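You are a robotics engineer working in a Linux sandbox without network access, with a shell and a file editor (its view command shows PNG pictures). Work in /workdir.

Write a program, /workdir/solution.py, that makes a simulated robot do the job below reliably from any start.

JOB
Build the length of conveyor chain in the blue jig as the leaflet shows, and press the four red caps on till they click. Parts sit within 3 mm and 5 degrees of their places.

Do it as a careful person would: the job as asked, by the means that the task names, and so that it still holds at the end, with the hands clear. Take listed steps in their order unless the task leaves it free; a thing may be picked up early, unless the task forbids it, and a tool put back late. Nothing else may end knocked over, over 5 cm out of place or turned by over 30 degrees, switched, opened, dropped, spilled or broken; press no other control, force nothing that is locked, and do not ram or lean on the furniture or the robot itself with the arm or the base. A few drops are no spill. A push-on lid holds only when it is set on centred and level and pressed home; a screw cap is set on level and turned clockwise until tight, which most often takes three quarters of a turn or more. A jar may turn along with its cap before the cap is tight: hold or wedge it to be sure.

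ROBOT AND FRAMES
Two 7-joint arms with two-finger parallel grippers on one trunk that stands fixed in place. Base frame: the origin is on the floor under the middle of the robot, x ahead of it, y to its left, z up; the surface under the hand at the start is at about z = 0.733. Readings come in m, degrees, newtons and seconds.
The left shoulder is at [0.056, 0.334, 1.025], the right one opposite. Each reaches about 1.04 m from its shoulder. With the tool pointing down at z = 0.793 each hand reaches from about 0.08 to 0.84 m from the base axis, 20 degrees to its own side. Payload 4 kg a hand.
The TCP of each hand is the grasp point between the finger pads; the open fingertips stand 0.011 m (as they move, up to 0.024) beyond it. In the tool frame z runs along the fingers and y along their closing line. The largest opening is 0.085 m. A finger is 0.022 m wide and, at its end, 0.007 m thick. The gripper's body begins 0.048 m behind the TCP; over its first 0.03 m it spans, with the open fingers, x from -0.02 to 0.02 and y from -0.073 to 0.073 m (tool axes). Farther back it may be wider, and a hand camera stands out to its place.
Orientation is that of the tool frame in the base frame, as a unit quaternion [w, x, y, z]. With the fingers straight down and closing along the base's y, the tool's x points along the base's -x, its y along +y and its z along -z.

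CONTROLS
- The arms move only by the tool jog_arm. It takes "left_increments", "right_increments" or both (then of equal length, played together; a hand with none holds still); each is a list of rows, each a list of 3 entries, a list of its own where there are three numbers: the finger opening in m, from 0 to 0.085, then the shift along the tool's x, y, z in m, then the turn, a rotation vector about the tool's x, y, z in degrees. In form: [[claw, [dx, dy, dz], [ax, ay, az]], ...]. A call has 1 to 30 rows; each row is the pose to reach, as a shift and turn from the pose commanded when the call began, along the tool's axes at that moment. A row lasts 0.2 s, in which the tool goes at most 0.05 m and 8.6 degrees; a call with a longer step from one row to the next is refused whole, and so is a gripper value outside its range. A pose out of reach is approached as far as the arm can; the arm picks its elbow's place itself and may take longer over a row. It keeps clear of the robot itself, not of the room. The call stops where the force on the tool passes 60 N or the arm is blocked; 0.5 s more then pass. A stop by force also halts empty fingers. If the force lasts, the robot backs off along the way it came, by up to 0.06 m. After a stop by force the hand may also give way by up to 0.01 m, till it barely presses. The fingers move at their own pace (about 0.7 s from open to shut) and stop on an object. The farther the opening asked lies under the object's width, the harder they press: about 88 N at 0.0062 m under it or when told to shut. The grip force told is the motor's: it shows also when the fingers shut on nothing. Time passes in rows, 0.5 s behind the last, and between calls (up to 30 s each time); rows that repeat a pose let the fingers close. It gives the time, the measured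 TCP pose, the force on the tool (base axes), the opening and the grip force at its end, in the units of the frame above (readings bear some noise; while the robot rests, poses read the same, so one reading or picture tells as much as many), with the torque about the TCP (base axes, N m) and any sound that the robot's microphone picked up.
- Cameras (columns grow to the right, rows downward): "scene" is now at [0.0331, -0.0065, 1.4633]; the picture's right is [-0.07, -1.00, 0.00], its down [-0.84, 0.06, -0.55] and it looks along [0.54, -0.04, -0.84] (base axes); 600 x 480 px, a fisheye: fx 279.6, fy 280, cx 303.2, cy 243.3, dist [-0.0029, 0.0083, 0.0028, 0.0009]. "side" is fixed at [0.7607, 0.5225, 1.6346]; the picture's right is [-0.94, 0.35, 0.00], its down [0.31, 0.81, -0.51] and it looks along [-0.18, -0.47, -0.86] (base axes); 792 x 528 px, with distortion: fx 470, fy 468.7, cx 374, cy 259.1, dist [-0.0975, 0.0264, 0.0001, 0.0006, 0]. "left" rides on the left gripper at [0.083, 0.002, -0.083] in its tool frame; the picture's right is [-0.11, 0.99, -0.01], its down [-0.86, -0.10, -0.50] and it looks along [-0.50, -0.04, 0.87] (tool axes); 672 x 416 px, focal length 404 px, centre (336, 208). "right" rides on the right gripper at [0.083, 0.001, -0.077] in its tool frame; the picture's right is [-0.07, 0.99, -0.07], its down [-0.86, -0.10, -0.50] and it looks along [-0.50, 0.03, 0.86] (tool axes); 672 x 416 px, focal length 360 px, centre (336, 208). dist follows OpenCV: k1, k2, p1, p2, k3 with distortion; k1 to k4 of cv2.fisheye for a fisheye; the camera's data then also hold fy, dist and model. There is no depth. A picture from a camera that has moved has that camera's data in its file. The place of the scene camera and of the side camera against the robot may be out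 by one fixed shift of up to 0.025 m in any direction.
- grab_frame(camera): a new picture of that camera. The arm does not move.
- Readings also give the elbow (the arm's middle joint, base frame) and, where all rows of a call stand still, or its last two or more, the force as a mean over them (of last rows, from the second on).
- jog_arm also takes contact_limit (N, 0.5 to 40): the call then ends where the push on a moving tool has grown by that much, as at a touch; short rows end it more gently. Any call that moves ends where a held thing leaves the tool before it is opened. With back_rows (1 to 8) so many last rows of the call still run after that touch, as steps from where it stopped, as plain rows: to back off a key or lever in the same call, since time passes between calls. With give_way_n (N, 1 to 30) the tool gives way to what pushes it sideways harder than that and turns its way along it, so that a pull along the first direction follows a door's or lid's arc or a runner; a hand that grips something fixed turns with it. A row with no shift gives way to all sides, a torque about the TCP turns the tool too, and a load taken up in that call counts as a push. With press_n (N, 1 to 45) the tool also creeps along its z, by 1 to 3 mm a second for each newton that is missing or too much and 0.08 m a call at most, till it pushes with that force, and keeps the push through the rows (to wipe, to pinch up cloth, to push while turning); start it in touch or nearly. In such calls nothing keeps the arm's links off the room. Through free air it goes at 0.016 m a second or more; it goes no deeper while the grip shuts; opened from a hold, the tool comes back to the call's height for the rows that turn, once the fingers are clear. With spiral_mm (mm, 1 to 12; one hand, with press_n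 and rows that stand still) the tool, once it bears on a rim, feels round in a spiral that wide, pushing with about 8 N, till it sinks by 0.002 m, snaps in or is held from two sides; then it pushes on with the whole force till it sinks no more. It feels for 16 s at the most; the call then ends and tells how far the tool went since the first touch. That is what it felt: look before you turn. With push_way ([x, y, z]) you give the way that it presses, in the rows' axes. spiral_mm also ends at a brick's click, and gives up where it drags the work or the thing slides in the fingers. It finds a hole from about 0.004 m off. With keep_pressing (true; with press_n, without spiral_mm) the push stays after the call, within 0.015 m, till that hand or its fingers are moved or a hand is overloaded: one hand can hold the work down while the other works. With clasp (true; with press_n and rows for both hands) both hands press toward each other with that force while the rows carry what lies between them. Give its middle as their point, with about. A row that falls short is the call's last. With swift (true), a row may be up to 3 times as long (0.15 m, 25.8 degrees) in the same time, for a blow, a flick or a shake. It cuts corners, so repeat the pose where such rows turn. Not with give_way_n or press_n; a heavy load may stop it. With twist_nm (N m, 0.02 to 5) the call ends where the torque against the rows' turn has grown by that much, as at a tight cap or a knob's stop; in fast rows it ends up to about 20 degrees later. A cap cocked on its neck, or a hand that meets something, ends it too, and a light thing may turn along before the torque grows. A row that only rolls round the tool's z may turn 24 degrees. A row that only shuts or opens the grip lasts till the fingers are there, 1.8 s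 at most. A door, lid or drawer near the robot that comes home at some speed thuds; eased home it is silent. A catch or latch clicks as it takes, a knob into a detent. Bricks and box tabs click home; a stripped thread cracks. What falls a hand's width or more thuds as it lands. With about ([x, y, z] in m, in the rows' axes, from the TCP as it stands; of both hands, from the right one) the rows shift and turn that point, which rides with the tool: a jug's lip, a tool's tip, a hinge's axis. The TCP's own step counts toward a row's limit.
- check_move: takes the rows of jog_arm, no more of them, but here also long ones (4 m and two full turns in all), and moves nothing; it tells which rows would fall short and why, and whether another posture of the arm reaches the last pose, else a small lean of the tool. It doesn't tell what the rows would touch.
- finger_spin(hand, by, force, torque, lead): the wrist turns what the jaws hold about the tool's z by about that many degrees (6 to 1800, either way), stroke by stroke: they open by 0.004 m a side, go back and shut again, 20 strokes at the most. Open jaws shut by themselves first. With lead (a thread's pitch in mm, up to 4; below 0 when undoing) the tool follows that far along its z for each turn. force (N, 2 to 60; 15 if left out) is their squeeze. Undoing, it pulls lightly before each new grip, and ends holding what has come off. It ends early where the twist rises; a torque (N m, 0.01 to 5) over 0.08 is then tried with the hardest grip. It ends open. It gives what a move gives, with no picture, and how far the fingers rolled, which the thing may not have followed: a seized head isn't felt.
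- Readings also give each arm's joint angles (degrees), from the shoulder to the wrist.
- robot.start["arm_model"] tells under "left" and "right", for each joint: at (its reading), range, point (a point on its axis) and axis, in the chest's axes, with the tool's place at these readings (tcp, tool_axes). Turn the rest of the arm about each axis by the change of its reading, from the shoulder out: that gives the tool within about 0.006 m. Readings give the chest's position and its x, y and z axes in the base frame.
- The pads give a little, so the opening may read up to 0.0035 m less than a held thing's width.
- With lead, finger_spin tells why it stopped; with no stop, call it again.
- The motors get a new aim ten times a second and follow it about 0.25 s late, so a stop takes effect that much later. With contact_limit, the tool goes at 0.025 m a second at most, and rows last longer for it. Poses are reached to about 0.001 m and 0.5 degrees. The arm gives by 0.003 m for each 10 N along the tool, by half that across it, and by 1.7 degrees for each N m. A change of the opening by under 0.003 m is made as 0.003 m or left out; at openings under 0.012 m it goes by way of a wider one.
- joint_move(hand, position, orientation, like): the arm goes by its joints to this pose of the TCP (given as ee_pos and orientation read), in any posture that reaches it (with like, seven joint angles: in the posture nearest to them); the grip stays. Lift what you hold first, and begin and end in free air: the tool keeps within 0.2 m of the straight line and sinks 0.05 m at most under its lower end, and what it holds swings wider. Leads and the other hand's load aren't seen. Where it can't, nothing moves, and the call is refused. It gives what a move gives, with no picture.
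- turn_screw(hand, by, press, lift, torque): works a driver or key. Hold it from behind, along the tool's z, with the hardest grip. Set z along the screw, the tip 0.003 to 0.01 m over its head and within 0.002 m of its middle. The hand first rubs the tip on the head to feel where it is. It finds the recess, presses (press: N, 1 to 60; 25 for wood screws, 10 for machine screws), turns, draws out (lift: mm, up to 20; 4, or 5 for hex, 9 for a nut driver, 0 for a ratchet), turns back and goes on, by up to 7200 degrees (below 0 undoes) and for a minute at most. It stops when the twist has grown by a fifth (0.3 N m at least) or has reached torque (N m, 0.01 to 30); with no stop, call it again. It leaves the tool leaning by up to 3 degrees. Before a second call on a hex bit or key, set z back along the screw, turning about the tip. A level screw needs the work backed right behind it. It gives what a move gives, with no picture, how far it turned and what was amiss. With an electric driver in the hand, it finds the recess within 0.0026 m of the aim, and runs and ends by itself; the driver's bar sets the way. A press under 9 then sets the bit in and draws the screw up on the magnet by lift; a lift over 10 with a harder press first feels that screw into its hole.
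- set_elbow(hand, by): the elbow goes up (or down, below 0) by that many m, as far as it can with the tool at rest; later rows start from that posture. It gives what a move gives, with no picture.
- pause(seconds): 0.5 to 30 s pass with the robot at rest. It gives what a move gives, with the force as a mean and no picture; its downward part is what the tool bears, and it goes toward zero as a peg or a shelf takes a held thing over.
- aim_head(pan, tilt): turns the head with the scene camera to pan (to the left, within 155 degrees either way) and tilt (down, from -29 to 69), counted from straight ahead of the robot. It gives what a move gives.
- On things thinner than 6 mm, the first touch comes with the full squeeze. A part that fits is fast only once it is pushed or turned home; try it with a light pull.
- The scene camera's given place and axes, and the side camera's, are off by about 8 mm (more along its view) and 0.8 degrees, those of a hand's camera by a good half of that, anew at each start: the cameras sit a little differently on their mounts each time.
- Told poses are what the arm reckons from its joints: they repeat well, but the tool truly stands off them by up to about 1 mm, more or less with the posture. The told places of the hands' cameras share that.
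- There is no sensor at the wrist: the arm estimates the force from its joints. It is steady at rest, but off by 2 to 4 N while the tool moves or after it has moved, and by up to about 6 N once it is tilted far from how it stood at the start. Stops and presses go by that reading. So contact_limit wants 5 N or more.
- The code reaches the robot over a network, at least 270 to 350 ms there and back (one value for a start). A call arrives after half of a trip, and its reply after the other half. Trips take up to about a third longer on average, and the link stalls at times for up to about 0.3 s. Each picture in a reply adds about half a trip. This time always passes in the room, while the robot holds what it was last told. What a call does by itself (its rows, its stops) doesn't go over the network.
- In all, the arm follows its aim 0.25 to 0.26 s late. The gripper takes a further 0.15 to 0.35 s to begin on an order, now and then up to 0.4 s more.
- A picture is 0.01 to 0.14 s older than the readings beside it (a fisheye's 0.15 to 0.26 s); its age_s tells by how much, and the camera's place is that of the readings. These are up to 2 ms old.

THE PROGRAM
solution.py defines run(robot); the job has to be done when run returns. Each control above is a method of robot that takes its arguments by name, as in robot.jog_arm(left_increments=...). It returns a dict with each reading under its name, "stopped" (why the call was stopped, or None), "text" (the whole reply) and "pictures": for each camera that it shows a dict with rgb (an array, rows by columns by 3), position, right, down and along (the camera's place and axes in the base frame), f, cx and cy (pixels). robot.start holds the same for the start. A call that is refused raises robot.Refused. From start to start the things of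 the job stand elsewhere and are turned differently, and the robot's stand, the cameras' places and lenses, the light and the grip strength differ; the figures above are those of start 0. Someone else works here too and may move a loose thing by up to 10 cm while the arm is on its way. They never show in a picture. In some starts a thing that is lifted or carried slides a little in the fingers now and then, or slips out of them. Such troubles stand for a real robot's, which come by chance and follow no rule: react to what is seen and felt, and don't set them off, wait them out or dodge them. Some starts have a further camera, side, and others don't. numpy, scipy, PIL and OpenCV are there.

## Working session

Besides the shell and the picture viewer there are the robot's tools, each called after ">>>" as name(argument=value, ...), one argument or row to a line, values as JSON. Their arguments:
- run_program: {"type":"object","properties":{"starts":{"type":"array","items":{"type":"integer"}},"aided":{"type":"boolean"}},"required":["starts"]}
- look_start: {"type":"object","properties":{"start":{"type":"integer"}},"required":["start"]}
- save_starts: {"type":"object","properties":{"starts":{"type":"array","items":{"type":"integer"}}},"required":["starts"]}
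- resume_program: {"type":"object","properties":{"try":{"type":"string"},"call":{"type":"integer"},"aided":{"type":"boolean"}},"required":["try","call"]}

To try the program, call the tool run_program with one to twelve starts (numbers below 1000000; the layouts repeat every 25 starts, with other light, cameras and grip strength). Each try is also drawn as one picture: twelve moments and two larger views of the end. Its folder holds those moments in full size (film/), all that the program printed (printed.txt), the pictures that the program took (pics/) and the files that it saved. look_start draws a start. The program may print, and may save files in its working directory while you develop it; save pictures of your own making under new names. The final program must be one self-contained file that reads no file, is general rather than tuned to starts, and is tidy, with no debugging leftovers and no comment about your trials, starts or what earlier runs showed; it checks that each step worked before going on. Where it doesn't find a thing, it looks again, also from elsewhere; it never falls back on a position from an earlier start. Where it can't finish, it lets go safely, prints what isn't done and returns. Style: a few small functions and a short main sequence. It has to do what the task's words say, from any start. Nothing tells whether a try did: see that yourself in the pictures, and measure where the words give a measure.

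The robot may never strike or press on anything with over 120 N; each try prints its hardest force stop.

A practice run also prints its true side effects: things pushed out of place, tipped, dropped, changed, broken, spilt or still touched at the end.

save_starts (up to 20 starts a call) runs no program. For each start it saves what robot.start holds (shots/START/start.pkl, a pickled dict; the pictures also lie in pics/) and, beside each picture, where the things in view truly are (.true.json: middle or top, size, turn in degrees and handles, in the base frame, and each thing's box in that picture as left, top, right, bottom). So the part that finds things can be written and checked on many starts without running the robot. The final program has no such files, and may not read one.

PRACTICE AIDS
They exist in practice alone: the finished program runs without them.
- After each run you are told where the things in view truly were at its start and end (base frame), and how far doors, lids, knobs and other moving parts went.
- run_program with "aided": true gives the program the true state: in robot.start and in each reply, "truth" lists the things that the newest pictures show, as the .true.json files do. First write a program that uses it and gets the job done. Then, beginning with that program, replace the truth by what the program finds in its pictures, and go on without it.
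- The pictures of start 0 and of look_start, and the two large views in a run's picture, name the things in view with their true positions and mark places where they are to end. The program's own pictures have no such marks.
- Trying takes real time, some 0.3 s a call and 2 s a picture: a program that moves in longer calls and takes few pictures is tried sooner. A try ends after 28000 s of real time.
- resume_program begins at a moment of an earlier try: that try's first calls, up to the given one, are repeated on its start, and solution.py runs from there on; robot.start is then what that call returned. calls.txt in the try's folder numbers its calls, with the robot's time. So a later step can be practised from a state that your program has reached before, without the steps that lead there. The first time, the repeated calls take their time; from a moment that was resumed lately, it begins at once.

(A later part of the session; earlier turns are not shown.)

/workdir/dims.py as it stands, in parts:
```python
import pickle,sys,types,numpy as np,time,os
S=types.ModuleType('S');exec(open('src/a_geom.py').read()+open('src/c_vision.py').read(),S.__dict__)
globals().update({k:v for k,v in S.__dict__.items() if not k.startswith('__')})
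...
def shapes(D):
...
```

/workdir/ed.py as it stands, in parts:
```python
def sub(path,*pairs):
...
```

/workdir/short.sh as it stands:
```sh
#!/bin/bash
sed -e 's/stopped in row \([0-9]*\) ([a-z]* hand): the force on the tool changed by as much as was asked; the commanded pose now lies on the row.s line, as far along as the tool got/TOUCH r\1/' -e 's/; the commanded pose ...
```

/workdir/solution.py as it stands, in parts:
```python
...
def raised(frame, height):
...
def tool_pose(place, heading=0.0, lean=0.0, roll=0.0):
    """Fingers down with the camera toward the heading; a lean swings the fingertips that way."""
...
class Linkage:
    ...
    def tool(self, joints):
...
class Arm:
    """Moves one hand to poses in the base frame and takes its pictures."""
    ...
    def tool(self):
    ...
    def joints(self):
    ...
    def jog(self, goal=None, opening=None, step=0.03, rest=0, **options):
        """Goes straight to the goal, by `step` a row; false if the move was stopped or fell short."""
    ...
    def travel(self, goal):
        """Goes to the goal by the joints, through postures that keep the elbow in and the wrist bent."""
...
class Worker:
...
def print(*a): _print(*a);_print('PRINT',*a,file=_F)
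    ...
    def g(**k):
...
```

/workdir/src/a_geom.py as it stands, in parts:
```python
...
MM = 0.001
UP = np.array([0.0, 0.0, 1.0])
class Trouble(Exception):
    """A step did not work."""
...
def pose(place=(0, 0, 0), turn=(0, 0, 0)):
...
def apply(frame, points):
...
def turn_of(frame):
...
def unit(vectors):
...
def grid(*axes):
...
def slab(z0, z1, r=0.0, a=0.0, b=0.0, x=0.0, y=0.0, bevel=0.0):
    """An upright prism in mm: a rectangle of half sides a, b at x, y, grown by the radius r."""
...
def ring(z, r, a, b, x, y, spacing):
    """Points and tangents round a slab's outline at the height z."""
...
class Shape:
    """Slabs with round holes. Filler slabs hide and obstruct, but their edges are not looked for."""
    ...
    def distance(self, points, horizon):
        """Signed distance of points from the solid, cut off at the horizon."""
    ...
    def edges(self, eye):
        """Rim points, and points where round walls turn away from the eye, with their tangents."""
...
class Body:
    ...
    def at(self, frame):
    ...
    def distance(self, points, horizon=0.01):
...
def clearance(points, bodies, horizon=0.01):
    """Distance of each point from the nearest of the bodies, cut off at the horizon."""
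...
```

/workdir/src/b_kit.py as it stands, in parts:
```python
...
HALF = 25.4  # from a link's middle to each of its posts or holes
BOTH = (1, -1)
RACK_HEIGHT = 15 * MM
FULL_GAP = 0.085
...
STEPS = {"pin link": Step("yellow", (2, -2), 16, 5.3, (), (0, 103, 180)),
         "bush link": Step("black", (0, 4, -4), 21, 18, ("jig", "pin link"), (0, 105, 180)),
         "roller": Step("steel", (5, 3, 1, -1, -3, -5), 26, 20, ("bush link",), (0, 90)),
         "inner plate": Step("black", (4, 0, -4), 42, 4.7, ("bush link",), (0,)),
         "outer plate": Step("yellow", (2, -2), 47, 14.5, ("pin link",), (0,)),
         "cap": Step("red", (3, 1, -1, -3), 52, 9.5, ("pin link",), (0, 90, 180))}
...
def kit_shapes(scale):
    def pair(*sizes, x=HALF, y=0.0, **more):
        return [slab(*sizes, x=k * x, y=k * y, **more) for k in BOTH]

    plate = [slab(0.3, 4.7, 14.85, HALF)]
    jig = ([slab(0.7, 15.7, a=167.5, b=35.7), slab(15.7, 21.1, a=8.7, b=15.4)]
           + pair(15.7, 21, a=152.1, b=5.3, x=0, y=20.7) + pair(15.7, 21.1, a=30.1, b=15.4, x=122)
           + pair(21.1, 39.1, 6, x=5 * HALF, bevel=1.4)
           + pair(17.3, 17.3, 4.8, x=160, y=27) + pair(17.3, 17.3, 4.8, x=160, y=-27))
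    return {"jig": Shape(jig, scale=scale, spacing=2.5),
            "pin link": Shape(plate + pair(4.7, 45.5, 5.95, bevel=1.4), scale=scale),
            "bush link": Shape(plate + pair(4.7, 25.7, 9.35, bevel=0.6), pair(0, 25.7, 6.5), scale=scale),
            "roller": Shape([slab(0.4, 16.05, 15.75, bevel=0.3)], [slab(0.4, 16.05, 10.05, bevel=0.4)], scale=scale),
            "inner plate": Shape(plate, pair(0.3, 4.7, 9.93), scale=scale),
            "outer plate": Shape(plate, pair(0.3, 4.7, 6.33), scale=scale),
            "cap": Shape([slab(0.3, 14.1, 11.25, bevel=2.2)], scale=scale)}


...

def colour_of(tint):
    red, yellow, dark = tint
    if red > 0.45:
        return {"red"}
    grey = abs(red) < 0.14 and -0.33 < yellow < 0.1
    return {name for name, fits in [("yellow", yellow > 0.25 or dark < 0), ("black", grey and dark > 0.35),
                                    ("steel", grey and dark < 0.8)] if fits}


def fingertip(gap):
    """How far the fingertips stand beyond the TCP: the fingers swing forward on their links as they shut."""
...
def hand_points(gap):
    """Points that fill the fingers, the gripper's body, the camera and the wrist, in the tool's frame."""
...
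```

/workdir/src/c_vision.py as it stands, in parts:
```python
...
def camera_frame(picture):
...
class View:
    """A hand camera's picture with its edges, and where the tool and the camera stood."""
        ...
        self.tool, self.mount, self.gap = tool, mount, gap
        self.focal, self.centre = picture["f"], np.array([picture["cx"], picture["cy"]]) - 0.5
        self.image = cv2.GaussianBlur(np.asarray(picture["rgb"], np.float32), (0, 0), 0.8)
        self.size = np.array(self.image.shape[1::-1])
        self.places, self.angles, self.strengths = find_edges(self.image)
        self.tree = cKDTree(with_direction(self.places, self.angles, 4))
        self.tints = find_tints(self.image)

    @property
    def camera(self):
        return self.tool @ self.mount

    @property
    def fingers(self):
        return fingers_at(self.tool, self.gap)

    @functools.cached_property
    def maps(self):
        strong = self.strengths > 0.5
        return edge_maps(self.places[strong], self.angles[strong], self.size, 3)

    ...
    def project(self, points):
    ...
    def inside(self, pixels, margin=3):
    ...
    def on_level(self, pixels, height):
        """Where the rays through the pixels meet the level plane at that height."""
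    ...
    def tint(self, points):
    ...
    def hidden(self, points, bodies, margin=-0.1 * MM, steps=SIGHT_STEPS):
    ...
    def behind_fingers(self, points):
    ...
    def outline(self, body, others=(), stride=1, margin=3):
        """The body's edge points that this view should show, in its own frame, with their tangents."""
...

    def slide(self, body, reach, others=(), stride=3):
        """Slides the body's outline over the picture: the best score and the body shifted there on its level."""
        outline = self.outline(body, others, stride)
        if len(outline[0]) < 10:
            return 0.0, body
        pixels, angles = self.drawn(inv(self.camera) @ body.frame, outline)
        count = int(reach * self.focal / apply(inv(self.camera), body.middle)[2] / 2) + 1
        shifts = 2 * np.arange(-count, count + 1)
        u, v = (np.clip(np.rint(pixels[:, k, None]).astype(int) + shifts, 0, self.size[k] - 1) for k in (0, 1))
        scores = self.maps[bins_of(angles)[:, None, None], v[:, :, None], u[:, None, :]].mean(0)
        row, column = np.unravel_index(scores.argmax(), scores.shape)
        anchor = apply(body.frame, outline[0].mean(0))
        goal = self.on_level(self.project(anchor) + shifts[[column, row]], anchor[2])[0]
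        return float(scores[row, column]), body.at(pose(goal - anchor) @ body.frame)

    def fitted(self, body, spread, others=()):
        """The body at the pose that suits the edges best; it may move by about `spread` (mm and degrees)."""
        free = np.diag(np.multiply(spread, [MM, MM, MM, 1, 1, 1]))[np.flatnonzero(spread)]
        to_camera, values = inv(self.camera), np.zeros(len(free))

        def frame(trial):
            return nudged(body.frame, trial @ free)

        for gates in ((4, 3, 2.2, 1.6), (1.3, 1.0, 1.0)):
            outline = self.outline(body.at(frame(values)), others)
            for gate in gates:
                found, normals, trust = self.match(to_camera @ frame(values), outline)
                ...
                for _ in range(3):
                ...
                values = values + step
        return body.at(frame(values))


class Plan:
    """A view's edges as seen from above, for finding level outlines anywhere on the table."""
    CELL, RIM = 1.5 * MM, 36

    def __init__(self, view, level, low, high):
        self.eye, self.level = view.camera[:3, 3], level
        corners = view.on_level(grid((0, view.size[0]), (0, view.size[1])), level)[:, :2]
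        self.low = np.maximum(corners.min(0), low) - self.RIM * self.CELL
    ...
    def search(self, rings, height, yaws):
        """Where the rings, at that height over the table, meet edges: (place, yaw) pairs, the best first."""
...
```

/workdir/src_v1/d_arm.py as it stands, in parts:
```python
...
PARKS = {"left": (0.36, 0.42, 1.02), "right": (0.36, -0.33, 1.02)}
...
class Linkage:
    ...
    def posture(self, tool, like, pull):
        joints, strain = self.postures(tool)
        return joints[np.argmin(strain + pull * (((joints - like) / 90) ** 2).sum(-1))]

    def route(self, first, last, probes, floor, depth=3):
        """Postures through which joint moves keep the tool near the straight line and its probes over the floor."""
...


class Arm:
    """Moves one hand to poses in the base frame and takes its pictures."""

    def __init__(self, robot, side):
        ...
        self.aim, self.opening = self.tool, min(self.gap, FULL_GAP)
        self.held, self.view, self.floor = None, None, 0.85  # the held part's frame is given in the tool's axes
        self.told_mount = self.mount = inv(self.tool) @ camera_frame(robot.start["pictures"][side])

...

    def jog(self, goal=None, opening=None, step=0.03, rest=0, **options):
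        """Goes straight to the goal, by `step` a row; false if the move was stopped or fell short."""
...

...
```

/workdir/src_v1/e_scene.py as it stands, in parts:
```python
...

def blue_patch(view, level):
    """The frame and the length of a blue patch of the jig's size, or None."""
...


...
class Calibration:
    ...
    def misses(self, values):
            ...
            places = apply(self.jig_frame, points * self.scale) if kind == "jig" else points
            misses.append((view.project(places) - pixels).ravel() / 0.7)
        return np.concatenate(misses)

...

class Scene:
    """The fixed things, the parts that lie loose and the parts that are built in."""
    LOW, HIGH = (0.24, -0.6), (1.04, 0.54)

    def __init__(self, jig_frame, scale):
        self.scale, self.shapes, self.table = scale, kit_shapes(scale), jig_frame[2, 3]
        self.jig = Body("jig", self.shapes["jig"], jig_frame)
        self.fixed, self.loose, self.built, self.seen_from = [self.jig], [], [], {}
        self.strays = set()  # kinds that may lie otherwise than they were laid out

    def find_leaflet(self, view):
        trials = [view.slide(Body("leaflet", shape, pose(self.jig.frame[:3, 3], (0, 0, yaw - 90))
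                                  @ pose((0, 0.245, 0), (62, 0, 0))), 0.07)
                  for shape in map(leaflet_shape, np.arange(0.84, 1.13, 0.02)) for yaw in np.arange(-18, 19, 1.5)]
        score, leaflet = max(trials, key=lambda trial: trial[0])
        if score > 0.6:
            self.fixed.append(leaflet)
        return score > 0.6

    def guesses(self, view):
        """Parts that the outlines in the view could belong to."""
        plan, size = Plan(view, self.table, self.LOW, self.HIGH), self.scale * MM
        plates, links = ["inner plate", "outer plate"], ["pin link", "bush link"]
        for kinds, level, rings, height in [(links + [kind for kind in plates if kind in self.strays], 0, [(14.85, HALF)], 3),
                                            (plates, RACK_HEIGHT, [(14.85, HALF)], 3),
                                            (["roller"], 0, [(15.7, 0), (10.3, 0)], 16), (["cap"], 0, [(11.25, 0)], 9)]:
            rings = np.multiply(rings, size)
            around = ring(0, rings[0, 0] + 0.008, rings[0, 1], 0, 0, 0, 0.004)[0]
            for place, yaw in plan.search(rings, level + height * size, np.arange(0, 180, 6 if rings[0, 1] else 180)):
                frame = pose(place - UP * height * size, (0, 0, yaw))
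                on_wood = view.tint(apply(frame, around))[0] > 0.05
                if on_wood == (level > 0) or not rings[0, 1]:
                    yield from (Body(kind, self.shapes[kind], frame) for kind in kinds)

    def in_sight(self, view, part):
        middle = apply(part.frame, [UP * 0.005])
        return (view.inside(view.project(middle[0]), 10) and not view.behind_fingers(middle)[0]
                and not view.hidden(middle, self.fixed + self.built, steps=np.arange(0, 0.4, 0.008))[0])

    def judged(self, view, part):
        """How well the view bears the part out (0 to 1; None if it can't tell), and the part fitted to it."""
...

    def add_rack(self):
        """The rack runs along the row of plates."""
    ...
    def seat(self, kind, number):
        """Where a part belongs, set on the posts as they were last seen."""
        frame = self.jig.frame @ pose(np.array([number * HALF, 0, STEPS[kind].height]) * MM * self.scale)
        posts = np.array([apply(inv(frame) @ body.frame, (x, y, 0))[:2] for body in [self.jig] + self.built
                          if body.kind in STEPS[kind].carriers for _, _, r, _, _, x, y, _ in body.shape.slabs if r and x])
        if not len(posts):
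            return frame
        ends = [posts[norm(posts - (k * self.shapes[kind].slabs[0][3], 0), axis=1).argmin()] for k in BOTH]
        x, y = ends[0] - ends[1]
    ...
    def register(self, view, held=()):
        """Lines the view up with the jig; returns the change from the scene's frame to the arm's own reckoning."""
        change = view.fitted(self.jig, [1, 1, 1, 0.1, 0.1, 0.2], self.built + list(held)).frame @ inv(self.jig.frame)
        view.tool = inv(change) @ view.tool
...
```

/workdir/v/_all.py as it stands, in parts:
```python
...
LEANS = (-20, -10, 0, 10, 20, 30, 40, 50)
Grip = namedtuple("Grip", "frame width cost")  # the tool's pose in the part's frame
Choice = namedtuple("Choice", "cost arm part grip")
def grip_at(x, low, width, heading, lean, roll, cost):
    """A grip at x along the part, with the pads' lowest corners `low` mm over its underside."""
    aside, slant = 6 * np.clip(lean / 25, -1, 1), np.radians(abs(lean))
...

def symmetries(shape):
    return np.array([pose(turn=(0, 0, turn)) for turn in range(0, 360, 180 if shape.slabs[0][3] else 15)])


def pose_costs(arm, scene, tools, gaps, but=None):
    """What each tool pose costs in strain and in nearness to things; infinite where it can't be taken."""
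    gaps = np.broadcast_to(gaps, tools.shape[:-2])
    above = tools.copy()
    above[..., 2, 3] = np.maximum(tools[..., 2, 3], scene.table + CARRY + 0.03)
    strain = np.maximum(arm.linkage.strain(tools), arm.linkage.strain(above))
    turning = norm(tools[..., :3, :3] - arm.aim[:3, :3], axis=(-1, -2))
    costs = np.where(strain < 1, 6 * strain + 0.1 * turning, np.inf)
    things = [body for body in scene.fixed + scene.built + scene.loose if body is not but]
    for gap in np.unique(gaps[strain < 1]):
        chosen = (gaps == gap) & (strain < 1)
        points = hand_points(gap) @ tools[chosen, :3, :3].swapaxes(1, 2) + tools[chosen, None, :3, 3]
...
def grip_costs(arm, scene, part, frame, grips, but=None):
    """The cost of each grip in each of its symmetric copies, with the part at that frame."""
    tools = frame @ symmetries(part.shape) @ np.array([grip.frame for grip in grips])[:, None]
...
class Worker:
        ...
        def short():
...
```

```bash
cd /workdir; grep -h -B5 -A4 "spiral_mm" runs/011_start{1,6,8,10,21}/notes.txt | grep -E "^  [0-9]|^--" | ./short.sh 75; grep -h -B8 -A2 "spiral_mm" runs/011_start{1,6,8,10,21}/notes.txt | grep joi | ./short.sh 60;  grep -h -B9 -A4 "press_n=42" runs/011_start{6,8,10}/notes.txt | grep -E "^  [0-9]|^--" | sed -e 's/.*, \(0\.[0-9]*\)\] H.*/\1/' | tr '\n' ' ' | sed 's/--/\n/g'
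```

```text
  73 jog l 194.7 [.6231,-.1331,.8404] H-2 L20 R0 g65.1 F [.2,-1.5,-2.4]
  74 jog l 201.6 [.6232,-.1329,.7859] H-2 L20 R0 g65.1 F [.4,-.3,-2.0] cl=6
  75 jog l 219.2 [.6201,-.1341,.7795] H-2 L21 R0 g65.1 F [7.2,-.5,7.7] pres
  76 jog l 221.1 [.6201,-.1339,.7798] H-2 L21 R0 g74.8 F [-.1,-.5,1.7]
  77 jog l 223.4 [.6126,-.1344,.8351] H-2 L20 R0 g74.8 F [1.3,-1.5,-.4]
  78 jog l 225.2 [.5964,-.113,.8526] H-2 L19 R-0 g84.8 F [2.1,-1.8,-.1]
--
  94 jog l 244.4 [.6174,-.0433,.8175] H-7 L10 R0 g67.5 F [-.7,.1,-1.3]
  95 jog l 247.0 [.6176,-.0436,.8084] H-7 L10 R0 g67.5 F [-1.7,.5,1.2] cl=6
  96 jog l 252.4 [.6194,-.0438,.769] H-4 L10 R0 g67.5 F [-.9,-1.3,2.6] pres
  97 jog l 253.7 [.6195,-.0439,.7689] H-4 L10 R0 g76.7 F [-.7,-1.0,2.4]
  98 jog l 256.3 [.6193,-.0437,.8417] H-4 L11 R0 g76.7 F [-1.2,.1,-.4]
  99 jog l 258.0 [.5986,-.0448,.8435] H-7 L10 R0 g84.8 F [.2,-2.0,-.5]
--
  137 jog l 352.9 [.5641,-.1714,.8371] H-56 L20 R-0 g19.2 F [.1,.9,-2.3]
  138 jog l 358.5 [.5639,-.1714,.8005] H-56 L20 R-0 g19.2 F [-.4,-1.0,-1.6]
  139 jog l 377.0 [.5642,-.1715,.7849] H-56 L20 R-0 g18.9 F [-5.3,-.6,6.6] 
  140 jog l 379.3 [.5641,-.1715,.7849] H-56 L20 R-0 g28.5 F [-.2,-2.0,-.5]
  141 jog l 381.6 [.5668,-.1698,.8406] H-56 L20 R-0 g28.5 F [-.1,-.3,-.7]
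  142 jog l 383.4 [.5252,-.1707,.851] H-56 L19 R0 g85.1 F [.6,-.4,-1.8]
--
  153 jog l 386.8 [.6508,-.0436,.8297] H10 L20 R-0 g72.9 F [.0,-1.4,-1.1]
  154 jog l 392.3 [.6511,-.0431,.7932] H10 L20 R-1 g72.9 F [.5,-1.7,-.7] cl
  155 jog l 410.7 [.6513,-.0425,.7775] H10 L18 R-0 g72.9 F [-8.3,-6.4,8.2] 
  156 jog l 412.9 [.6512,-.0425,.7774] H10 L18 R-0 g82.1 F [-.3,-.9,.1]
  157 jog l 415.2 [.6568,-.0342,.8416] H11 L19 R-0 g82.1 F [.0,-.4,-.8]
  158 jog l 416.8 [.6364,-.0352,.8451] H11 L20 R-1 g85.1 F [-.8,-.1,.1]
  70 joi l 190.8 [.6029,-.113,.8599] H-1 L20 R-0 g65.1 F [.7
  91 joi l 240.4 [.5992,-.0442,.8436] H-7 L10 R0 g67.5 F [.1
  133 joi l 346.1 [.6488,.0529,.8711] H-58 L17 R-0 g19.2 F [
  134 joi l 348.7 [.5227,-.1724,.8585] H-57 L20 R0 g19.2 F [
  148 joi l 376.0 [.5189,.0957,.8674] H-83 L-6 R7 g72.9 F [.
  149 joi l 379.6 [.5744,.0257,.8676] H-35 L0 R-7 g72.9 F [1
  150 joi l 383.1 [.6303,-.0438,.851] H10 L20 R-0 g72.9 F [1
0.7531 0.8492 0.8474 0.8227 0.8056 0.7992 0.799 0.8107 0.8171 
 0.7536 0.8485 0.8483 0.8241 0.8061 0.7989 0.7989 0.8139 0.8217 
 0.7532 0.8489 0.849 0.8232 0.8061 0.7991 0.799 0.8132 0.8205 
 0.763 0.8575 0.8584 0.8294 0.8182 0.8114 0.8122 0.8218 0.8301 
 0.7623 0.8574 0.8572 0.8288 0.8176 0.8048 0.8047 0.8219 0.8296 
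 0.857 0.8671 0.8573 0.8286 0.8123 0.8051 0.805 0.823 0.8308 
 0.7615 0.8559 0.8569 0.8268 0.8163 0.8042 0.804 0.8236 0.8296 
 0.7595 0.8544 0.855 0.8326 0.8202 0.8124 0.8125 0.8197 0.8274 
 0.759 0.854 0.8536 0.8322 0.8192 0.8127 0.8128 0.8219 0.8286 
 0.7592 0.8546 0.8545 0.8328 0.8141 0.8127 0.8126 0.8229 0.83 
 0.7593 0.8541 0.8539 0.8333 0.8195 0.8131 0.8131 0.8136 0.822 
```

```bash
cd /workdir; cat > v/exp.py <<'E'
def run(robot):
    arm = Arm(robot, "right")
    def rep(t): print(t, round(arm.reply['clock'],1), np.round(arm.tool[:3,3]*1e3,1), np.round(arm.force), arm.reply['stopped'] and arm.reply['stopped'][-60:], np.round(arm.joints[[0,2]],1))
    def press(**k):
        arm.travel(tool_pose((0.42,-0.3,0.78),0,20)); arm.jog(opening=0.02)
        arm.jog(raised(arm.aim,-0.03),step=0.002,contact_limit=6); z=arm.tool[2,3]
        arm.jog(rest=12,push_way=(-arm.aim[2,:3]).tolist(),**k); rep('press %.1f'%(z*1e3))
    press(press_n=42); print([k for k in arm.reply if not k.startswith('left')])
    arm.jog(raised(arm.aim,0.04),step=0.04); rep(' up40 direct')
    press(press_n=42); arm.reply=robot.pause(seconds=1); rep(' pause'); arm.jog(raised(arm.aim,0.04),step=0.04); rep(' up40')
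    press(press_n=42); arm.jog(opening=0.03); rep(' open'); arm.jog(raised(arm.aim,0.04),step=0.04); rep(' up40')
    press(press_n=42); arm.jog(rest=8,press_n=1,push_way=(-arm.aim[2,:3]).tolist()); rep(' press1'); arm.jog(opening=0.03); arm.jog(raised(arm.aim,0.04),step=0.04); rep(' up40')
    press(press_n=42); arm.jog(opening=0.03); g=raised(arm.aim,0.04)
    arm.reply=robot.joint_move(hand='right',position=g[:3,3].tolist(),orientation=np.roll(Rotation.from_matrix(g[:3,:3]).as_quat(),1).tolist(),like=arm.joints.tolist()); arm.aim=g; rep(' joint40')
    arm.jog(raised(arm.aim,0.04),step=0.04); rep(' up40')
E
cat src_v1/[a-d]_*.py v/exp.py > solution.py
```

```text
(no output)
```

>>> run_program(
  starts=[0],
  aided=true,
)

```text
start 0: the program ran to its end; ended at 76 s after 34 calls; force stops 0; side effects: none; picture: runs/012_start0/film.png
truly, at the start (base frame, m): pin link middle [0.659, 0.066, 0.755], turned -178.0 degrees; pin link middle [0.484, 0.171, 0.755], turned -118.0 degrees; bush link middle [0.42, 0.002, 0.745], turned -77.0 degrees; bush link middle [0.621, 0.264, 0.745], turned 86.0 degrees; bush link middle [0.721, 0.412, 0.745], turned 120.0 degrees; chain roller middle [0.432, 0.317, 0.741], turned 61.0 degrees; chain roller middle [0.719, 0.012, 0.741], turned 110.0 degrees; chain roller middle [0.636, 0.012, 0.741], turned 17.0 degrees; chain roller middle [0.504, -0.108, 0.741], turned 62.0 degrees; chain roller middle [0.678, 0.158, 0.741], turned -160.0 degrees; chain roller middle [0.406, -0.152, 0.741], turned 20.0 degrees; inner plate middle [0.544, -0.278, 0.752], turned -68.0 degrees; inner plate middle [0.599, -0.279, 0.752], turned 81.0 degrees; inner plate middle [0.714, -0.281, 0.752], turned 107.0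 degrees; outer plate middle [0.649, -0.283, 0.752], turned -92.0 degrees; outer plate middle [0.765, -0.284, 0.752], turned -84.0 degrees
truly, at the end (base frame, m): pin link middle [0.659, 0.066, 0.755], turned -178.0 degrees; pin link middle [0.484, 0.171, 0.755], turned -118.0 degrees; bush link middle [0.42, 0.002, 0.745], turned -77.0 degrees; bush link middle [0.621, 0.264, 0.745], turned 86.0 degrees; bush link middle [0.721, 0.412, 0.745], turned 120.0 degrees; chain roller middle [0.432, 0.317, 0.741], turned 61.0 degrees; chain roller middle [0.719, 0.012, 0.741], turned 110.0 degrees; chain roller middle [0.636, 0.012, 0.741], turned 17.0 degrees; chain roller middle [0.504, -0.108, 0.741], turned 62.0 degrees; chain roller middle [0.678, 0.158, 0.741], turned -160.0 degrees; chain roller middle [0.406, -0.152, 0.741], turned 20.0 degrees; inner plate middle [0.544, -0.278, 0.752], turned -68.0 degrees; inner plate middle [0.599, -0.279, 0.752], turned 81.0 degrees; inner plate middle [0.714, -0.281, 0.752], turned 107.0 degrees; outer plate middle [0.649, -0.283, 0.752], turned -92.0 degrees; outer plate middle [0.765, -0.284, 0.752], turned -84.0 degrees
press 759.5 19.6 [ 419.9 -299.6  759.3] [-7.  0. 40.] None [38.  44.5]
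['stopped', 'text', 'clock', 'right_ee_pos', 'right_orientation', 'right_ft_force', 'right_mean force', 'right_ft_torque', 'right_finger_gap', 'right_grasp_force', 'right_joint angles', 'right_elbow', "right joints allow a turn about the tool's z of", 'chest position', 'chest axes', 'head pan, tilt', 'truth', 'pictures']
 up40 direct 20.8 [ 420.7 -299.9  784.5] [-1.  0. -2.] None [37.7 42.9]
press 759.5 29.8 [ 419.8 -299.6  759.3] [-7. -0. 41.] None [38.1 44.7]
 pause 31.6 [ 419.8 -299.6  759.3] [-7. -0. 41.] None [38.1 44.7]
 up40 32.8 [ 420.7 -299.9  784.6] [-1.  1. -0.] None [37.8 43.1]
press 759.4 41.8 [ 419.5 -300.3  759.2] [-8. -0. 43.] None [38.2 44.9]
 open 44.2 [ 419.7 -300.1  759.3] [-1.  1.  0.] None [38.5 45.1]
 up40 45.4 [ 419.9 -300.1  783.8] [-1.  0.  0.] None [37.9 43.4]
press 759.6 54.9 [ 419.8 -299.7  759.4] [-7.  0. 40.] None [38.1 44.6]
 press1 57.5 [ 419.9 -299.7  759.6] [-1. -0.  1.] None [38.1 44.4]
 up40 60.1 [ 420.1 -300.4  799.9] [-1. -0. -0.] None [36.9 41.3]
press 759.5 69.7 [ 419.6 -300.4  759.3] [-7. -2. 40.] None [38.2 45. ]
 joint40 73.6 [ 419.8 -300.3  799.4] [ 1. -1.  0.] None [38.9 44.5]
 up40 75.4 [ 419.8 -300.5  839.4] [-0.  0. -0.] None [33.  33.9]
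```

```bash
cd /workdir
python3 - <<'E'
from ed import *
# ---- kit
sub('src/b_kit.py','[slab(0.4, 16.05, 15.75, bevel=0.3)], [slab(0.4, 16.05, 10.05, bevel=0.4)]','[slab(0.4, 16.05, 15.85, bevel=0.2)], [slab(0.4, 16.05, 10.15, bevel=0.4)]',
'Shape([slab(0.3, 14.1, 11.25, bevel=2.2)], scale=scale)','Shape([slab(0.3, 14.1, 11.35, bevel=2.3), slab(0.3, 0.3, 6.3)], scale=scale)',
'def colour_of(tint):','''def symmetries(shape):
    return np.array([pose(turn=(0, 0, turn)) for turn in range(0, 360, 180 if shape.half else 15)])


def laid(shape, tilt):
    """The frame of a part that rests at that tilt with its middle over the origin."""
    points = apply(pose(turn=(tilt, 0, 0)), shape.points)
    return pose((0, -points[:, 1].mean(), shape.low[2] - points[:, 2].min()), (tilt, 0, 0))


def distinct_yaws(shape, tilt, step):
    return np.arange(0, 360 if tilt % 180 else 180 if shape.half else 1, step)


def colour_of(tint):''')
# ---- vision
sub('src/c_vision.py','''    def slide(self, body, reach, others=(), stride=3):''','''    def score(self, body, others=()):
        support = self.support(body, others)
        return support.sum() / max(len(support), 25)

    def coincide(self, body, other):
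        """Whether the other body accounts for much the same edges."""
        eye = self.camera[:3, 3]
        ours, theirs = (unit(each.points[::2] - eye) * norm(body.middle - eye) for each in (body, other))
        return np.isfinite(cKDTree(theirs).query(ours, distance_upper_bound=2.5 * MM)[0]).mean() > 0.45

    def slide(self, body, reach, others=(), stride=3, margin=3):''',
'outline = self.outline(body, others, stride)\n','outline = self.outline(body, others, stride, margin)\n',
'''        return body.at(frame(values))
''','''        return body.at(frame(values))

    def refitted(self, body, tight, loose, others=()):
        """The body fitted within the tight spread, unless the loose one suits the edges clearly better."""
        plain = self.fitted(body, tight, others)
        ray = plain.middle - self.camera[:3, 3]
        starts = [plain.at(pose(ray / ray[2] * k * loose[2] * MM) @ plain.frame) for k in (0, 1, -1)]
        freer = max((self.fitted(start, loose, others) for start in starts), key=lambda fit: self.score(fit, others))
        return freer if self.score(freer, others) > self.score(plain, others) + 0.1 else plain
''')
# ---- arm
between('src/d_arm.py','    def route(self','class Arm:','''    def route(self, first, last, is_clear, depth=3):
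        """Postures through which joint moves keep the tool clear of things and near the straight line."""
        start, end = self.tool(first), self.tool(last)
        shares = np.linspace(0.1, 0.9, 5)
        between = [self.tool(first + share * (last - first)) for share in shares]
        off = np.array([t[:3, 3] for t in between]) - start[:3, 3] - np.outer(shares, (end - start)[:3, 3])
        if depth == 0 or (norm(off, axis=1).max() < 0.06 and all(map(is_clear, between))):
            return [last]
        shifts = sorted(grid((0, -0.04, -0.08, -0.14), (0, -0.05, 0.05), (0, 0.015, 0.04, 0.08)), key=norm)
        for tool in (pose(shift - share * off[2]) @ between[2] for share in (1, 0) for shift in shifts):
            if self.strain(tool) < 1 and is_clear(pose((0.015, 0, -0.015)) @ tool):
                middle = self.posture(tool, (first + last) / 2, 5)
                return self.route(first, middle, is_clear, depth - 1) + self.route(middle, last, is_clear, depth - 1)
        return [last]


''')
sub('src/d_arm.py','''        return joints[np.argmin(strain + pull''','''        return joints[np.argmin(strain + 9 * (strain >= 1) + pull''')
between('src/d_arm.py','        self.held, self.view, self.floor','        self.told_mount','''        self.held = self.view = None  # the held part's frame is given in the tool's axes
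        self.floor, self.tall_things, self.pressing, self.clicked = 0.85, [], False, False
''')
between('src/d_arm.py','''    @property
    def force''','''    @property
    def joints''','''    @property
    def gripping(self):
        return self.gap > self.opening + 0.003

''')
between('src/d_arm.py','    def jog(self',None,'''    def read(self, reply, aim):
        """Takes in the reply to a move toward the aim; false if the move was stopped or fell short."""
        self.reply, arrived = reply, not reply["stopped"] and "out of reach" not in reply["text"]
        self.aim = aim if arrived else self.tool
        self.clicked |= bool(re.search("heard:.*(snap|click)", reply["text"]))
        if self.held and (not self.gripping or "left the tool" in reply["text"]):
            kind, self.held = self.held.kind, None
            raise Trouble(f"the {kind} slipped out of the fingers")
        return arrived

    def jog(self, goal=None, opening=None, step=0.03, rest=0, **options):
        """Goes straight to the goal, by `step` a row; false if it did not get there."""
        if self.pressing and goal is not None:
            self.by_joints(self.tool, self.joints)
        change = inv(self.aim) @ (self.aim if goal is None else goal)
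        shift, turn = change[:3, 3], turn_of(change)
        self.opening = self.opening if opening is None else float(np.clip(opening, 0, FULL_GAP))
        count = min(int(max(norm(shift) / step, norm(turn) / 6)) + 1, 30 - rest)
        shares = np.minimum(np.arange(1, count + rest + 1) / count, 1)
        rows = [[self.opening, (share * shift).tolist(), (share * turn).tolist()] for share in shares]
        return self.read(self.robot.jog_arm(**{self.side + "_increments": rows}, **options), self.aim @ change)

    def press(self, force, rows, **options):
        """Pushes straight down. This leaves the commanded pose inside the work till a joint move sets it anew."""
        self.jog(rest=rows, press_n=force, push_way=(-self.aim[2, :3]).tolist(), **options)
        self.aim, self.pressing = self.tool, True

    def by_joints(self, goal, joints):
        self.pressing, quaternion = False, np.roll(Rotation.from_matrix(goal[:3, :3]).as_quat(), 1)
        try:
            return self.read(self.robot.joint_move(hand=self.side, position=goal[:3, 3].tolist(),
                                                   orientation=quaternion.tolist(), like=joints.tolist()), goal)
        except self.robot.Refused:
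            return self.jog(goal)

    def travel(self, goal):
        """Goes to the goal by the joints, through postures that keep the elbow in and the hand over the parts."""
        points = np.vstack([hand_points(self.gap)] + ([self.held.points] if self.held else []))

        def room(tool):
            return np.array([apply(tool, points)[:, 2].min(), clearance(apply(tool, points), self.tall_things).min()])

        least = np.min([room(self.tool), room(goal), (self.floor, 0.01)], axis=0) - 0.003
        route = self.linkage.route(self.joints, self.linkage.posture(goal, self.joints, 0.01),
                                   lambda tool: all(room(tool) > least))
        for joints, stop in zip(route, [self.linkage.tool(joints) for joints in route[:-1]] + [goal]):
            if not self.by_joints(stop, joints):
                raise Trouble(f"the {self.side} arm was held up on its way")

    def rise(self):
        if self.aim[2, 3] < self.floor + 0.035:
            self.jog(raised(self.aim, self.floor + 0.04 - self.aim[2, 3]), step=0.01)

    def park(self):
        if norm(self.aim[:3, 3] - PARKS[self.side]) > 0.01:
            self.travel(tool_pose(PARKS[self.side]))

    def viewpoint(self, target, distance, heading, lean):
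        """The cost and the tool pose of the best view of the target from about that heading and lean."""
        angles = grid(np.arange(-135, 136, 15), np.arange(0, 66, 5))
        tools = np.array([tool_pose(target, *pair) for pair in angles]) @ pose(-apply(self.mount, UP * distance))
        strain, hand = self.linkage.strain(tools), hand_points(FULL_GAP)
        costs = 5 * strain + (((angles - (heading, lean)) / (70, 25)) ** 2).sum(1)
        for k in np.argsort(costs):
            points = apply(tools[k], hand)
            if strain[k] < 1 and points[:, 2].min() > self.floor and clearance(points, self.tall_things).min() > 0.009:
                return costs[k], tools[k]
        return np.inf, None

    def look(self):
        self.read(self.robot.pause(seconds=0.5), self.aim)
        picture = self.robot.grab_frame(camera=self.side)["pictures"][self.side]
        self.view = View(picture, camera_frame(picture) @ inv(self.told_mount), self.mount, self.gap)
        return self.view
''')
# ---- scene
sub('src/e_scene.py','''            misses.append((view.project(places) - pixels).ravel() / 0.7)
''','''            miss = view.project(places) - pixels
            shared = 0.7 * miss.mean(0) * (kind == "jig")  # what the arm's own error explains
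            misses.append((miss - shared).ravel() / 0.7)
''')
between('src/e_scene.py','class Scene:','    def add_rack','''class Scene:
    """The fixed things, the parts that lie loose and the parts that are built in."""
    LOW, HIGH = (0.22, -0.66), (1.1, 0.56)

    def __init__(self, jig_frame, scale):
        self.scale, self.shapes, self.table = scale, kit_shapes(scale), jig_frame[2, 3]
        self.jig, self.bounds = Body("jig", self.shapes["jig"], jig_frame), Body("bounds", BOUNDS, jig_frame)
        self.fixed, self.loose, self.built = [self.jig, self.bounds], [], []
        self.sightings, self.blocked = {}, []  # how each part was seen; tool poses that met something unforeseen

    def of_kind(self, kind):
        return [part for part in self.loose if part.kind == kind]

    def lacks(self, kind):
        return sum(part.kind == kind for part in self.loose + self.built) < len(STEPS[kind].seats)

    def forget(self, part):
        self.loose = [other for other in self.loose if other is not part]

    def find_leaflet(self, view):
        """The score and the body of the best match for the leaflet that stands behind the jig."""
        trials = [view.slide(Body("leaflet", shape, pose(self.jig.frame[:3, 3], (0, 0, yaw - 90))
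                                  @ pose((0, 0.245, 0), (62, 0, 0))), 0.07)
                  for shape in map(leaflet_shape, np.arange(0.84, 1.13, 0.02)) for yaw in np.arange(-18, 19, 1.5)]
        return max(trials, key=lambda trial: trial[0])

    def guesses(self, view):
        """Parts that the level outlines in the view could belong to."""
        plan, size = Plan(view, self.table, self.LOW, self.HIGH), self.scale * MM
        for kinds, tilts, level, rings, height in OUTLINES:
            rings = np.multiply(rings, size)
            around = ring(0, rings[0, 0] + 0.008, rings[0, 1], 0, 0, 0, 0.004)[0]
            for place, yaw in plan.search(rings, level + height * size, np.arange(0, 180, 6 if rings[0, 1] else 180)):
                frame = pose(place - UP * height * size, (0, 0, yaw))
                on_wood = view.tint(apply(frame, around))[0] > 0.05
                if on_wood == (level > 0) or not rings[0, 1]:
                    for kind, tilt in itertools.product(kinds, tilts):
                        yield Body(kind, self.shapes[kind], frame @ laid(self.shapes[kind], tilt))

    def tumbled(self, view, kind):
        """The likeliest poses in the view for a part of that kind that has fallen somewhere."""
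        shape, trials = self.shapes[kind], []
        ways = [pose(turn=(0, 0, yaw)) @ laid(shape, tilt)
                for tilt in STEPS[kind].tilts for yaw in distinct_yaws(shape, tilt, 9 if shape.half else 18)]
        for spot in view.on_level(grid(*(np.arange(56, side, 102) for side in view.size)), self.table):
            reach = 56 * apply(inv(view.camera), spot)[2] / view.focal
            slid = [view.slide(Body(kind, shape, pose(spot) @ way), reach, margin=-1000) for way in ways if reach < 0.1]
            trials += sorted((trial for trial in slid if trial[0] > 0.4 and has_colour(view, trial[1])),
                             key=lambda trial: -trial[0])[:3]
        parts = [self.surfaced(view, part) for _, part in sorted(trials, key=lambda trial: -trial[0])]
        return [part for part in parts if part][:20]

    def surfaced(self, view, part):
        """The part brought up along the line of sight till it lies on top of what stands there, or None."""
        ray = view.camera[:3, 3] - part.middle
        shifts = np.outer(np.arange(0, 0.07, 0.0015), ray / ray[2])
        free = clearance(part.points[::4] + shifts[:, None], self.fixed + self.built).min(1) > -1.5 * MM
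        parts = (part.at(pose(shift) @ part.frame) for shift in shifts[free][:1])
        return next((part for part in parts if self.in_sight(view, part)), None)

    def in_sight(self, view, part):
        middle = apply(part.frame, [UP * 0.005])
        return (view.inside(view.project(middle[0]), 10) and not view.behind_fingers(middle)[0]
                and not view.hidden(middle, self.fixed + self.built, steps=np.arange(0, 0.4, 0.008))[0])

    def judged(self, view, part, fallen):
        """How well the view bears the part out (0 to 1; None if it can't tell), and the part fitted to it."""
        others = self.fixed + self.built
        if not self.in_sight(view, part):
            return None, part
        if not has_colour(view, part):
            return 0.0, part
        part, level = view.slide(part, 0.004, others)[1], [3, 3, 0, 0, 0, 6]
        neighbours = [other for other in self.loose if norm(other.middle - part.middle) > 0.012]
        if fallen and (touches(part, others + neighbours) or part.points[:, 2].min() > self.table + MM):
            part = view.refitted(part, level, [5, 5, 6, 12, 12, 6], others)
        else:
            part = view.fitted(part, level, others)
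        support = view.support(part, others)
        return support.mean() if len(support) > 0.6 * len(view.outline(part, margin=-1000)[0]) else None, part

    def notice(self, view, lost=None):
        """Brings the list of loose parts up to date with the view; returns those that it shows."""
        eye, claims, strays = view.camera[:3, 3], [], self.tumbled(view, lost) if lost else []
        for guess in self.loose + strays + list(self.guesses(view)):
            known = self.sightings.get(guess)
            fallen = guess.kind == lost or bool(known and known.fallen)
            score, part = self.judged(view, guess, fallen)
            if score is not None and score > (0.38 if known else 0.55):
                weight = (score - 0.35) * len(view.outline(part)[0]) ** 0.5
                self.sightings[part] = Sighting(weight, norm(part.middle - eye), fallen)
                claims.append(part)
            elif known and (score is None or norm(part.middle - eye) > 1.5 * known.distance and score > 0.2):
                claims.append(guess)
        before, self.loose = self.loose, []
        for part in sorted(claims, key=self.sightings.get, reverse=True):
            alike = [other for other in self.built if STEPS[other.kind].colour == STEPS[part.kind].colour]
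            if not any(view.coincide(part, other) for other in self.loose + alike):
                self.loose.append(part)
        return [part for part in self.loose if part not in before]

    def free_spots(self, but=None):
        """The roomiest places on the table, one on each side before the jig."""
        things = [body for body in self.fixed + self.loose if body is not but]
        sides = [apply(self.jig.frame, grid(along, np.linspace(0.1, 0.18, 5), [0.005]))
                 for along in (np.linspace(0.02, 0.18, 9), np.linspace(-0.22, -0.04, 10))]
        return [spots[clearance(spots, things, 0.2).argmax()] - 0.005 * UP for spots in sides]

''')
sub('src/e_scene.py','''def blue_patch(''','''Sighting = namedtuple("Sighting", "weight distance fallen")
# What to look for from above: kinds, tilts, the level they lie on, rings (radius, half length) and the rings' height.
OUTLINES = [(["pin link", "bush link"], [0], 0, [(14.85, HALF)], 3),
            (["inner plate", "outer plate"], [0], RACK_HEIGHT, [(14.85, HALF)], 3),
            (["roller"], [0], 0, [(15.7, 0), (10.3, 0)], 16), (["cap"], [0, 180], 0, [(11.3, 0)], 9)]
# Kept clear of, counted from the jig: the wall on the right, and the other kit with its leaflet on the left.
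BOUNDS = Shape([slab(0, 900, a=200, b=900, x=-715), slab(0, 60, a=200, b=600, x=770),
                slab(0, 330, a=200, b=300, x=750, y=-450)], spacing=100)


def has_colour(view, part):
    shape = part.shape
    spots = ring(shape.slabs[0][:2].mean(), 0.75 * shape.radius, shape.half / 4, 0, 0, 0, 4 * MM)[0]
    colours = colour_of(view.tint(apply(part.frame, spots)))
    return STEPS[part.kind].colour in colours and "red" not in colour_of(view.tint([part.middle])) - colours


def touches(part, bodies):
    return clearance(part.points, [body for body in bodies if body is not part]).min() < 3 * MM


def blue_patch(''','[1, 1, 1, 0.1, 0.1, 0.2]','[1, 1, 0.1, 0.1, 0.1, 0.2]',
'''        posts = np.array([apply(inv(frame) @ body.frame, (x, y, 0))[:2] for body in [self.jig] + self.built
                          if body.kind in STEPS[kind].carriers for _, _, r, _, _, x, y, _ in body.shape.slabs if r and x])
        if not len(posts):
            return frame
''','''        carriers = [body for body in [self.jig] + self.built if body.kind in STEPS[kind].carriers]
        if not carriers:
            return frame
        posts = np.array([apply(inv(frame) @ body.frame, (x, y, 0))[:2]
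                          for body in carriers for _, _, r, _, _, x, y, _ in body.shape.slabs if r and x])
''','self.shapes[kind].slabs[0][3]','self.shapes[kind].half')
E
cat > src/f_grips.py <<'E'
# ---------------------------------------------------------------- choosing grips

CARRY = 0.095  # how high over the table a part is carried
PLAY = 0.009  # how much wider than the part the fingers come down
LEANS = (-20, -10, 0, 10, 20, 30, 40, 50)
Grip = namedtuple("Grip", "frame width cost")  # the tool's pose in the part's frame
Stopover = namedtuple("Stopover", "release rest")  # the part's frame as it is let go, and as it then lies
Choice = namedtuple("Choice", "cost arm part grip stopover")


def pinch(pad, width, cost, aside=0.0):
    """The grip that has the pads' point 5 mm from their tips, and that many mm off their middle, at the pose."""
    return Grip(pad @ pose((aside * MM, 0, 5 * MM - fingertip(width))), width, cost)


def upright_grip(x, low, width, heading, lean, roll, cost):
    """A grip at x along the part, with the pads' lowest corners `low` mm over its underside."""
    aside, slant = 6 * np.clip(lean / 25, -1, 1), np.radians(abs(lean))
    height = low + 5 * np.cos(slant) + (11 - abs(aside)) * np.sin(slant)
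    return pinch(tool_pose((x, 0, height * MM), heading, lean, roll), width, cost + ((lean - 25) / 50) ** 2, aside)


@functools.cache
def seating_grips(kind, shape):
    """Ways to hold a part for building it in, apart from those that its symmetry adds."""
    if not shape.half:
        return [upright_grip(0, low, 2 * shape.radius, 0, lean, 0, low / 15) for low, lean in grid((2.5, 5), LEANS)]
    if "plate" in kind:
        return [upright_grip(x, low, 2 * shape.radius, 0, lean, roll, abs(x) * 20 + (low + 1.5) * (10 + abs(lean)) / 99)
                for x, low, lean, roll in grid((0, -0.008, 0.008), (-1.5, 1.5), LEANS, range(-18, 19, 6))]
    _, top, radius = shape.slabs[1][:3]
    lows = top / MM - np.array([17, 11] if top < 0.035 else [27, 18])
    across_both = [upright_grip(0, low, 2 * (shape.half + radius), 90, lean, 0, (low - lows[0]) / 40)
                   for low, lean in grid(lows, LEANS)]
    return across_both + [upright_grip(shape.half, lows[0], 2 * radius, heading, lean, 0, 1.3)
                          for heading, lean in grid(range(0, 360, 20), LEANS)]


@functools.cache
def turning_grips(kind, shape):
    """Further ways to hold a part, for turning it over."""
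    if "plate" in kind:
        return []
    z0, z1, radius, *_, bevel = shape.slabs[1 if shape.half else 0]
    width, line = 2 * (shape.half + radius), np.outer(np.arange(z0, z1 - bevel, MM), UP)
    if shape.half:
        grips = [pinch(tool_pose(UP * 0.001, 0, 180 + lean, roll), 2 * shape.radius, 1)
                 for lean, roll in grid((0, 20, 40), (-15, 0, 15))]
    else:
        grips = [pinch(pose(UP * z1 / 2, (90 * k, 0, 0)), z1 - z0, 1, aside) for k, aside in grid(BOTH, (-4, 0, 4))]
    hand = hand_points(width + 2 * MM)
    for lean, y, z in grid(range(-180, 180, 10), (-7 * MM, -4 * MM, -MM, 2 * MM), np.linspace(z0, z1, 6)):
        grip = pinch(tool_pose((0, y * np.copysign(1, lean), z), 90, lean), width, 0)
        across, _, along = apply(inv(grip.frame), line).T
        covered = np.sum((abs(across) < 10 * MM) & (along < fingertip(width) - MM))
        if covered > 4 and shape.distance(apply(grip.frame, hand) - UP * 3 * MM, MM).min() > 0:
            grips.append(grip._replace(cost=12 / covered))
    return grips


def pose_costs(arm, scene, tools, gap, but=None):
    """What each tool pose costs in strain and in nearness to things; infinite where it can't be taken."""
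    hand, costs = hand_points(gap), np.full(tools.shape[:-2], np.inf)
    usable = (tools[..., 2, 2] < -0.3) & (abs(tools[..., 2, 1]) < 0.65)
    usable[usable] = (tools[usable, 2, :3] @ hand.T).min(1) + tools[usable, 2, 3] > scene.table + 0.3 * MM
    above = tools[usable]
    above[:, 2, 3] = np.maximum(above[:, 2, 3], scene.table + CARRY + 0.03)
    strain = np.maximum(arm.linkage.strain(tools[usable]), arm.linkage.strain(above))
    usable[usable] = strain < 1
    tools = tools[usable]
    points = hand @ tools[:, :3, :3].swapaxes(1, 2) + tools[:, None, :3, 3]
    things = [body for body in scene.fixed + scene.built + scene.loose if body is not but]
    room = np.minimum(clearance(points, things), clearance(points + UP * 0.004, things)).min(1)
    bumps = sum((norm(tools[:, :3, 3] - tool[:3, 3], axis=1) < 0.03) * (tools[:, :3, 1] @ tool[:3, 1]) ** 8
                for tool in scene.blocked)
    costs[usable] = (6 * strain[strain < 1] + 0.2 * norm(tools[:, :3, :3] - arm.aim[:3, :3], axis=(1, 2)) + 2 * bumps
                     + 5 * abs(tools[:, 2, 1]) + np.where(room > MM, 2 * (1 - room / 0.01) ** 4, np.inf))
    return costs


class Planner:
    """Chooses grips that get a part to its seat; with `regrips`, also by way of setting it down on the table."""

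    def __init__(self, arms, scene, kind, number, regrips):
        self.arms, self.scene, self.shape = arms, scene, scene.shapes[kind]
        seating = seating_grips(kind, self.shape)
        self.grips = seating + (turning_grips(kind, self.shape) if regrips else [])
        self.frames, self.widths, self.own = map(np.array, zip(*self.grips))
        self.onward = self.best_costs(scene.seat(kind, number))  # for each arm and grip: the rest of the way
        self.onward[:, len(seating):] = np.inf
        self.stopovers, self.via = list(self.ways_to_set_down(kind)) if regrips else [], np.full(self.onward.shape, -1)
        tables = [(self.best_costs(stop.release), self.best_costs(stop.rest)) for stop in self.stopovers]
        for _, (k, (putting, taking)) in itertools.product(range(regrips), enumerate(tables)):
            costs = putting + 4 + (taking + self.own + self.onward).min()
            self.via[costs < self.onward] = k
            self.onward = np.minimum(self.onward, costs)

    def ways_to_set_down(self, kind):
        """A part that is let go a little aslant settles by itself."""
        for spot, tilt in itertools.product(self.scene.free_spots(), STEPS[kind].tilts[:2]):
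            slants = (0, 12) if tilt and not self.shape.half else (0, 25)
            for yaw, slant in grid(distinct_yaws(self.shape, tilt, 45), slants[:len(STEPS[kind].tilts)]):
                frame = pose(spot, (0, 0, yaw))
                yield Stopover(raised(frame, 2 * MM) @ laid(self.shape, tilt + slant), frame @ laid(self.shape, tilt))

    def costs(self, arm, frame, but=None):
        """The cost of each grip in each of its symmetric copies, with the part at that frame."""
        tools = frame @ symmetries(self.shape) @ self.frames[:, None]
        costs = np.empty(tools.shape[:2])
        for width in np.unique(self.widths):
            costs[self.widths == width] = pose_costs(arm, self.scene, tools[self.widths == width], width + PLAY, but)
        return costs

    def best_costs(self, frame):
        return np.array([self.costs(arm, frame).min(1) for arm in self.arms])

    def choose(self, arm, part):
        side = self.arms.index(arm)
        costs = self.costs(arm, part.frame, part) + (self.own + self.onward[side])[:, None]
        k, turn = np.unravel_index(costs.argmin(), costs.shape)
        grip = self.grips[k]._replace(frame=symmetries(self.shape)[turn] @ self.frames[k])
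        return Choice(costs.min(), arm, part, grip, (self.stopovers + [None])[self.via[side, k]])
E
```

```text
(no output)
```

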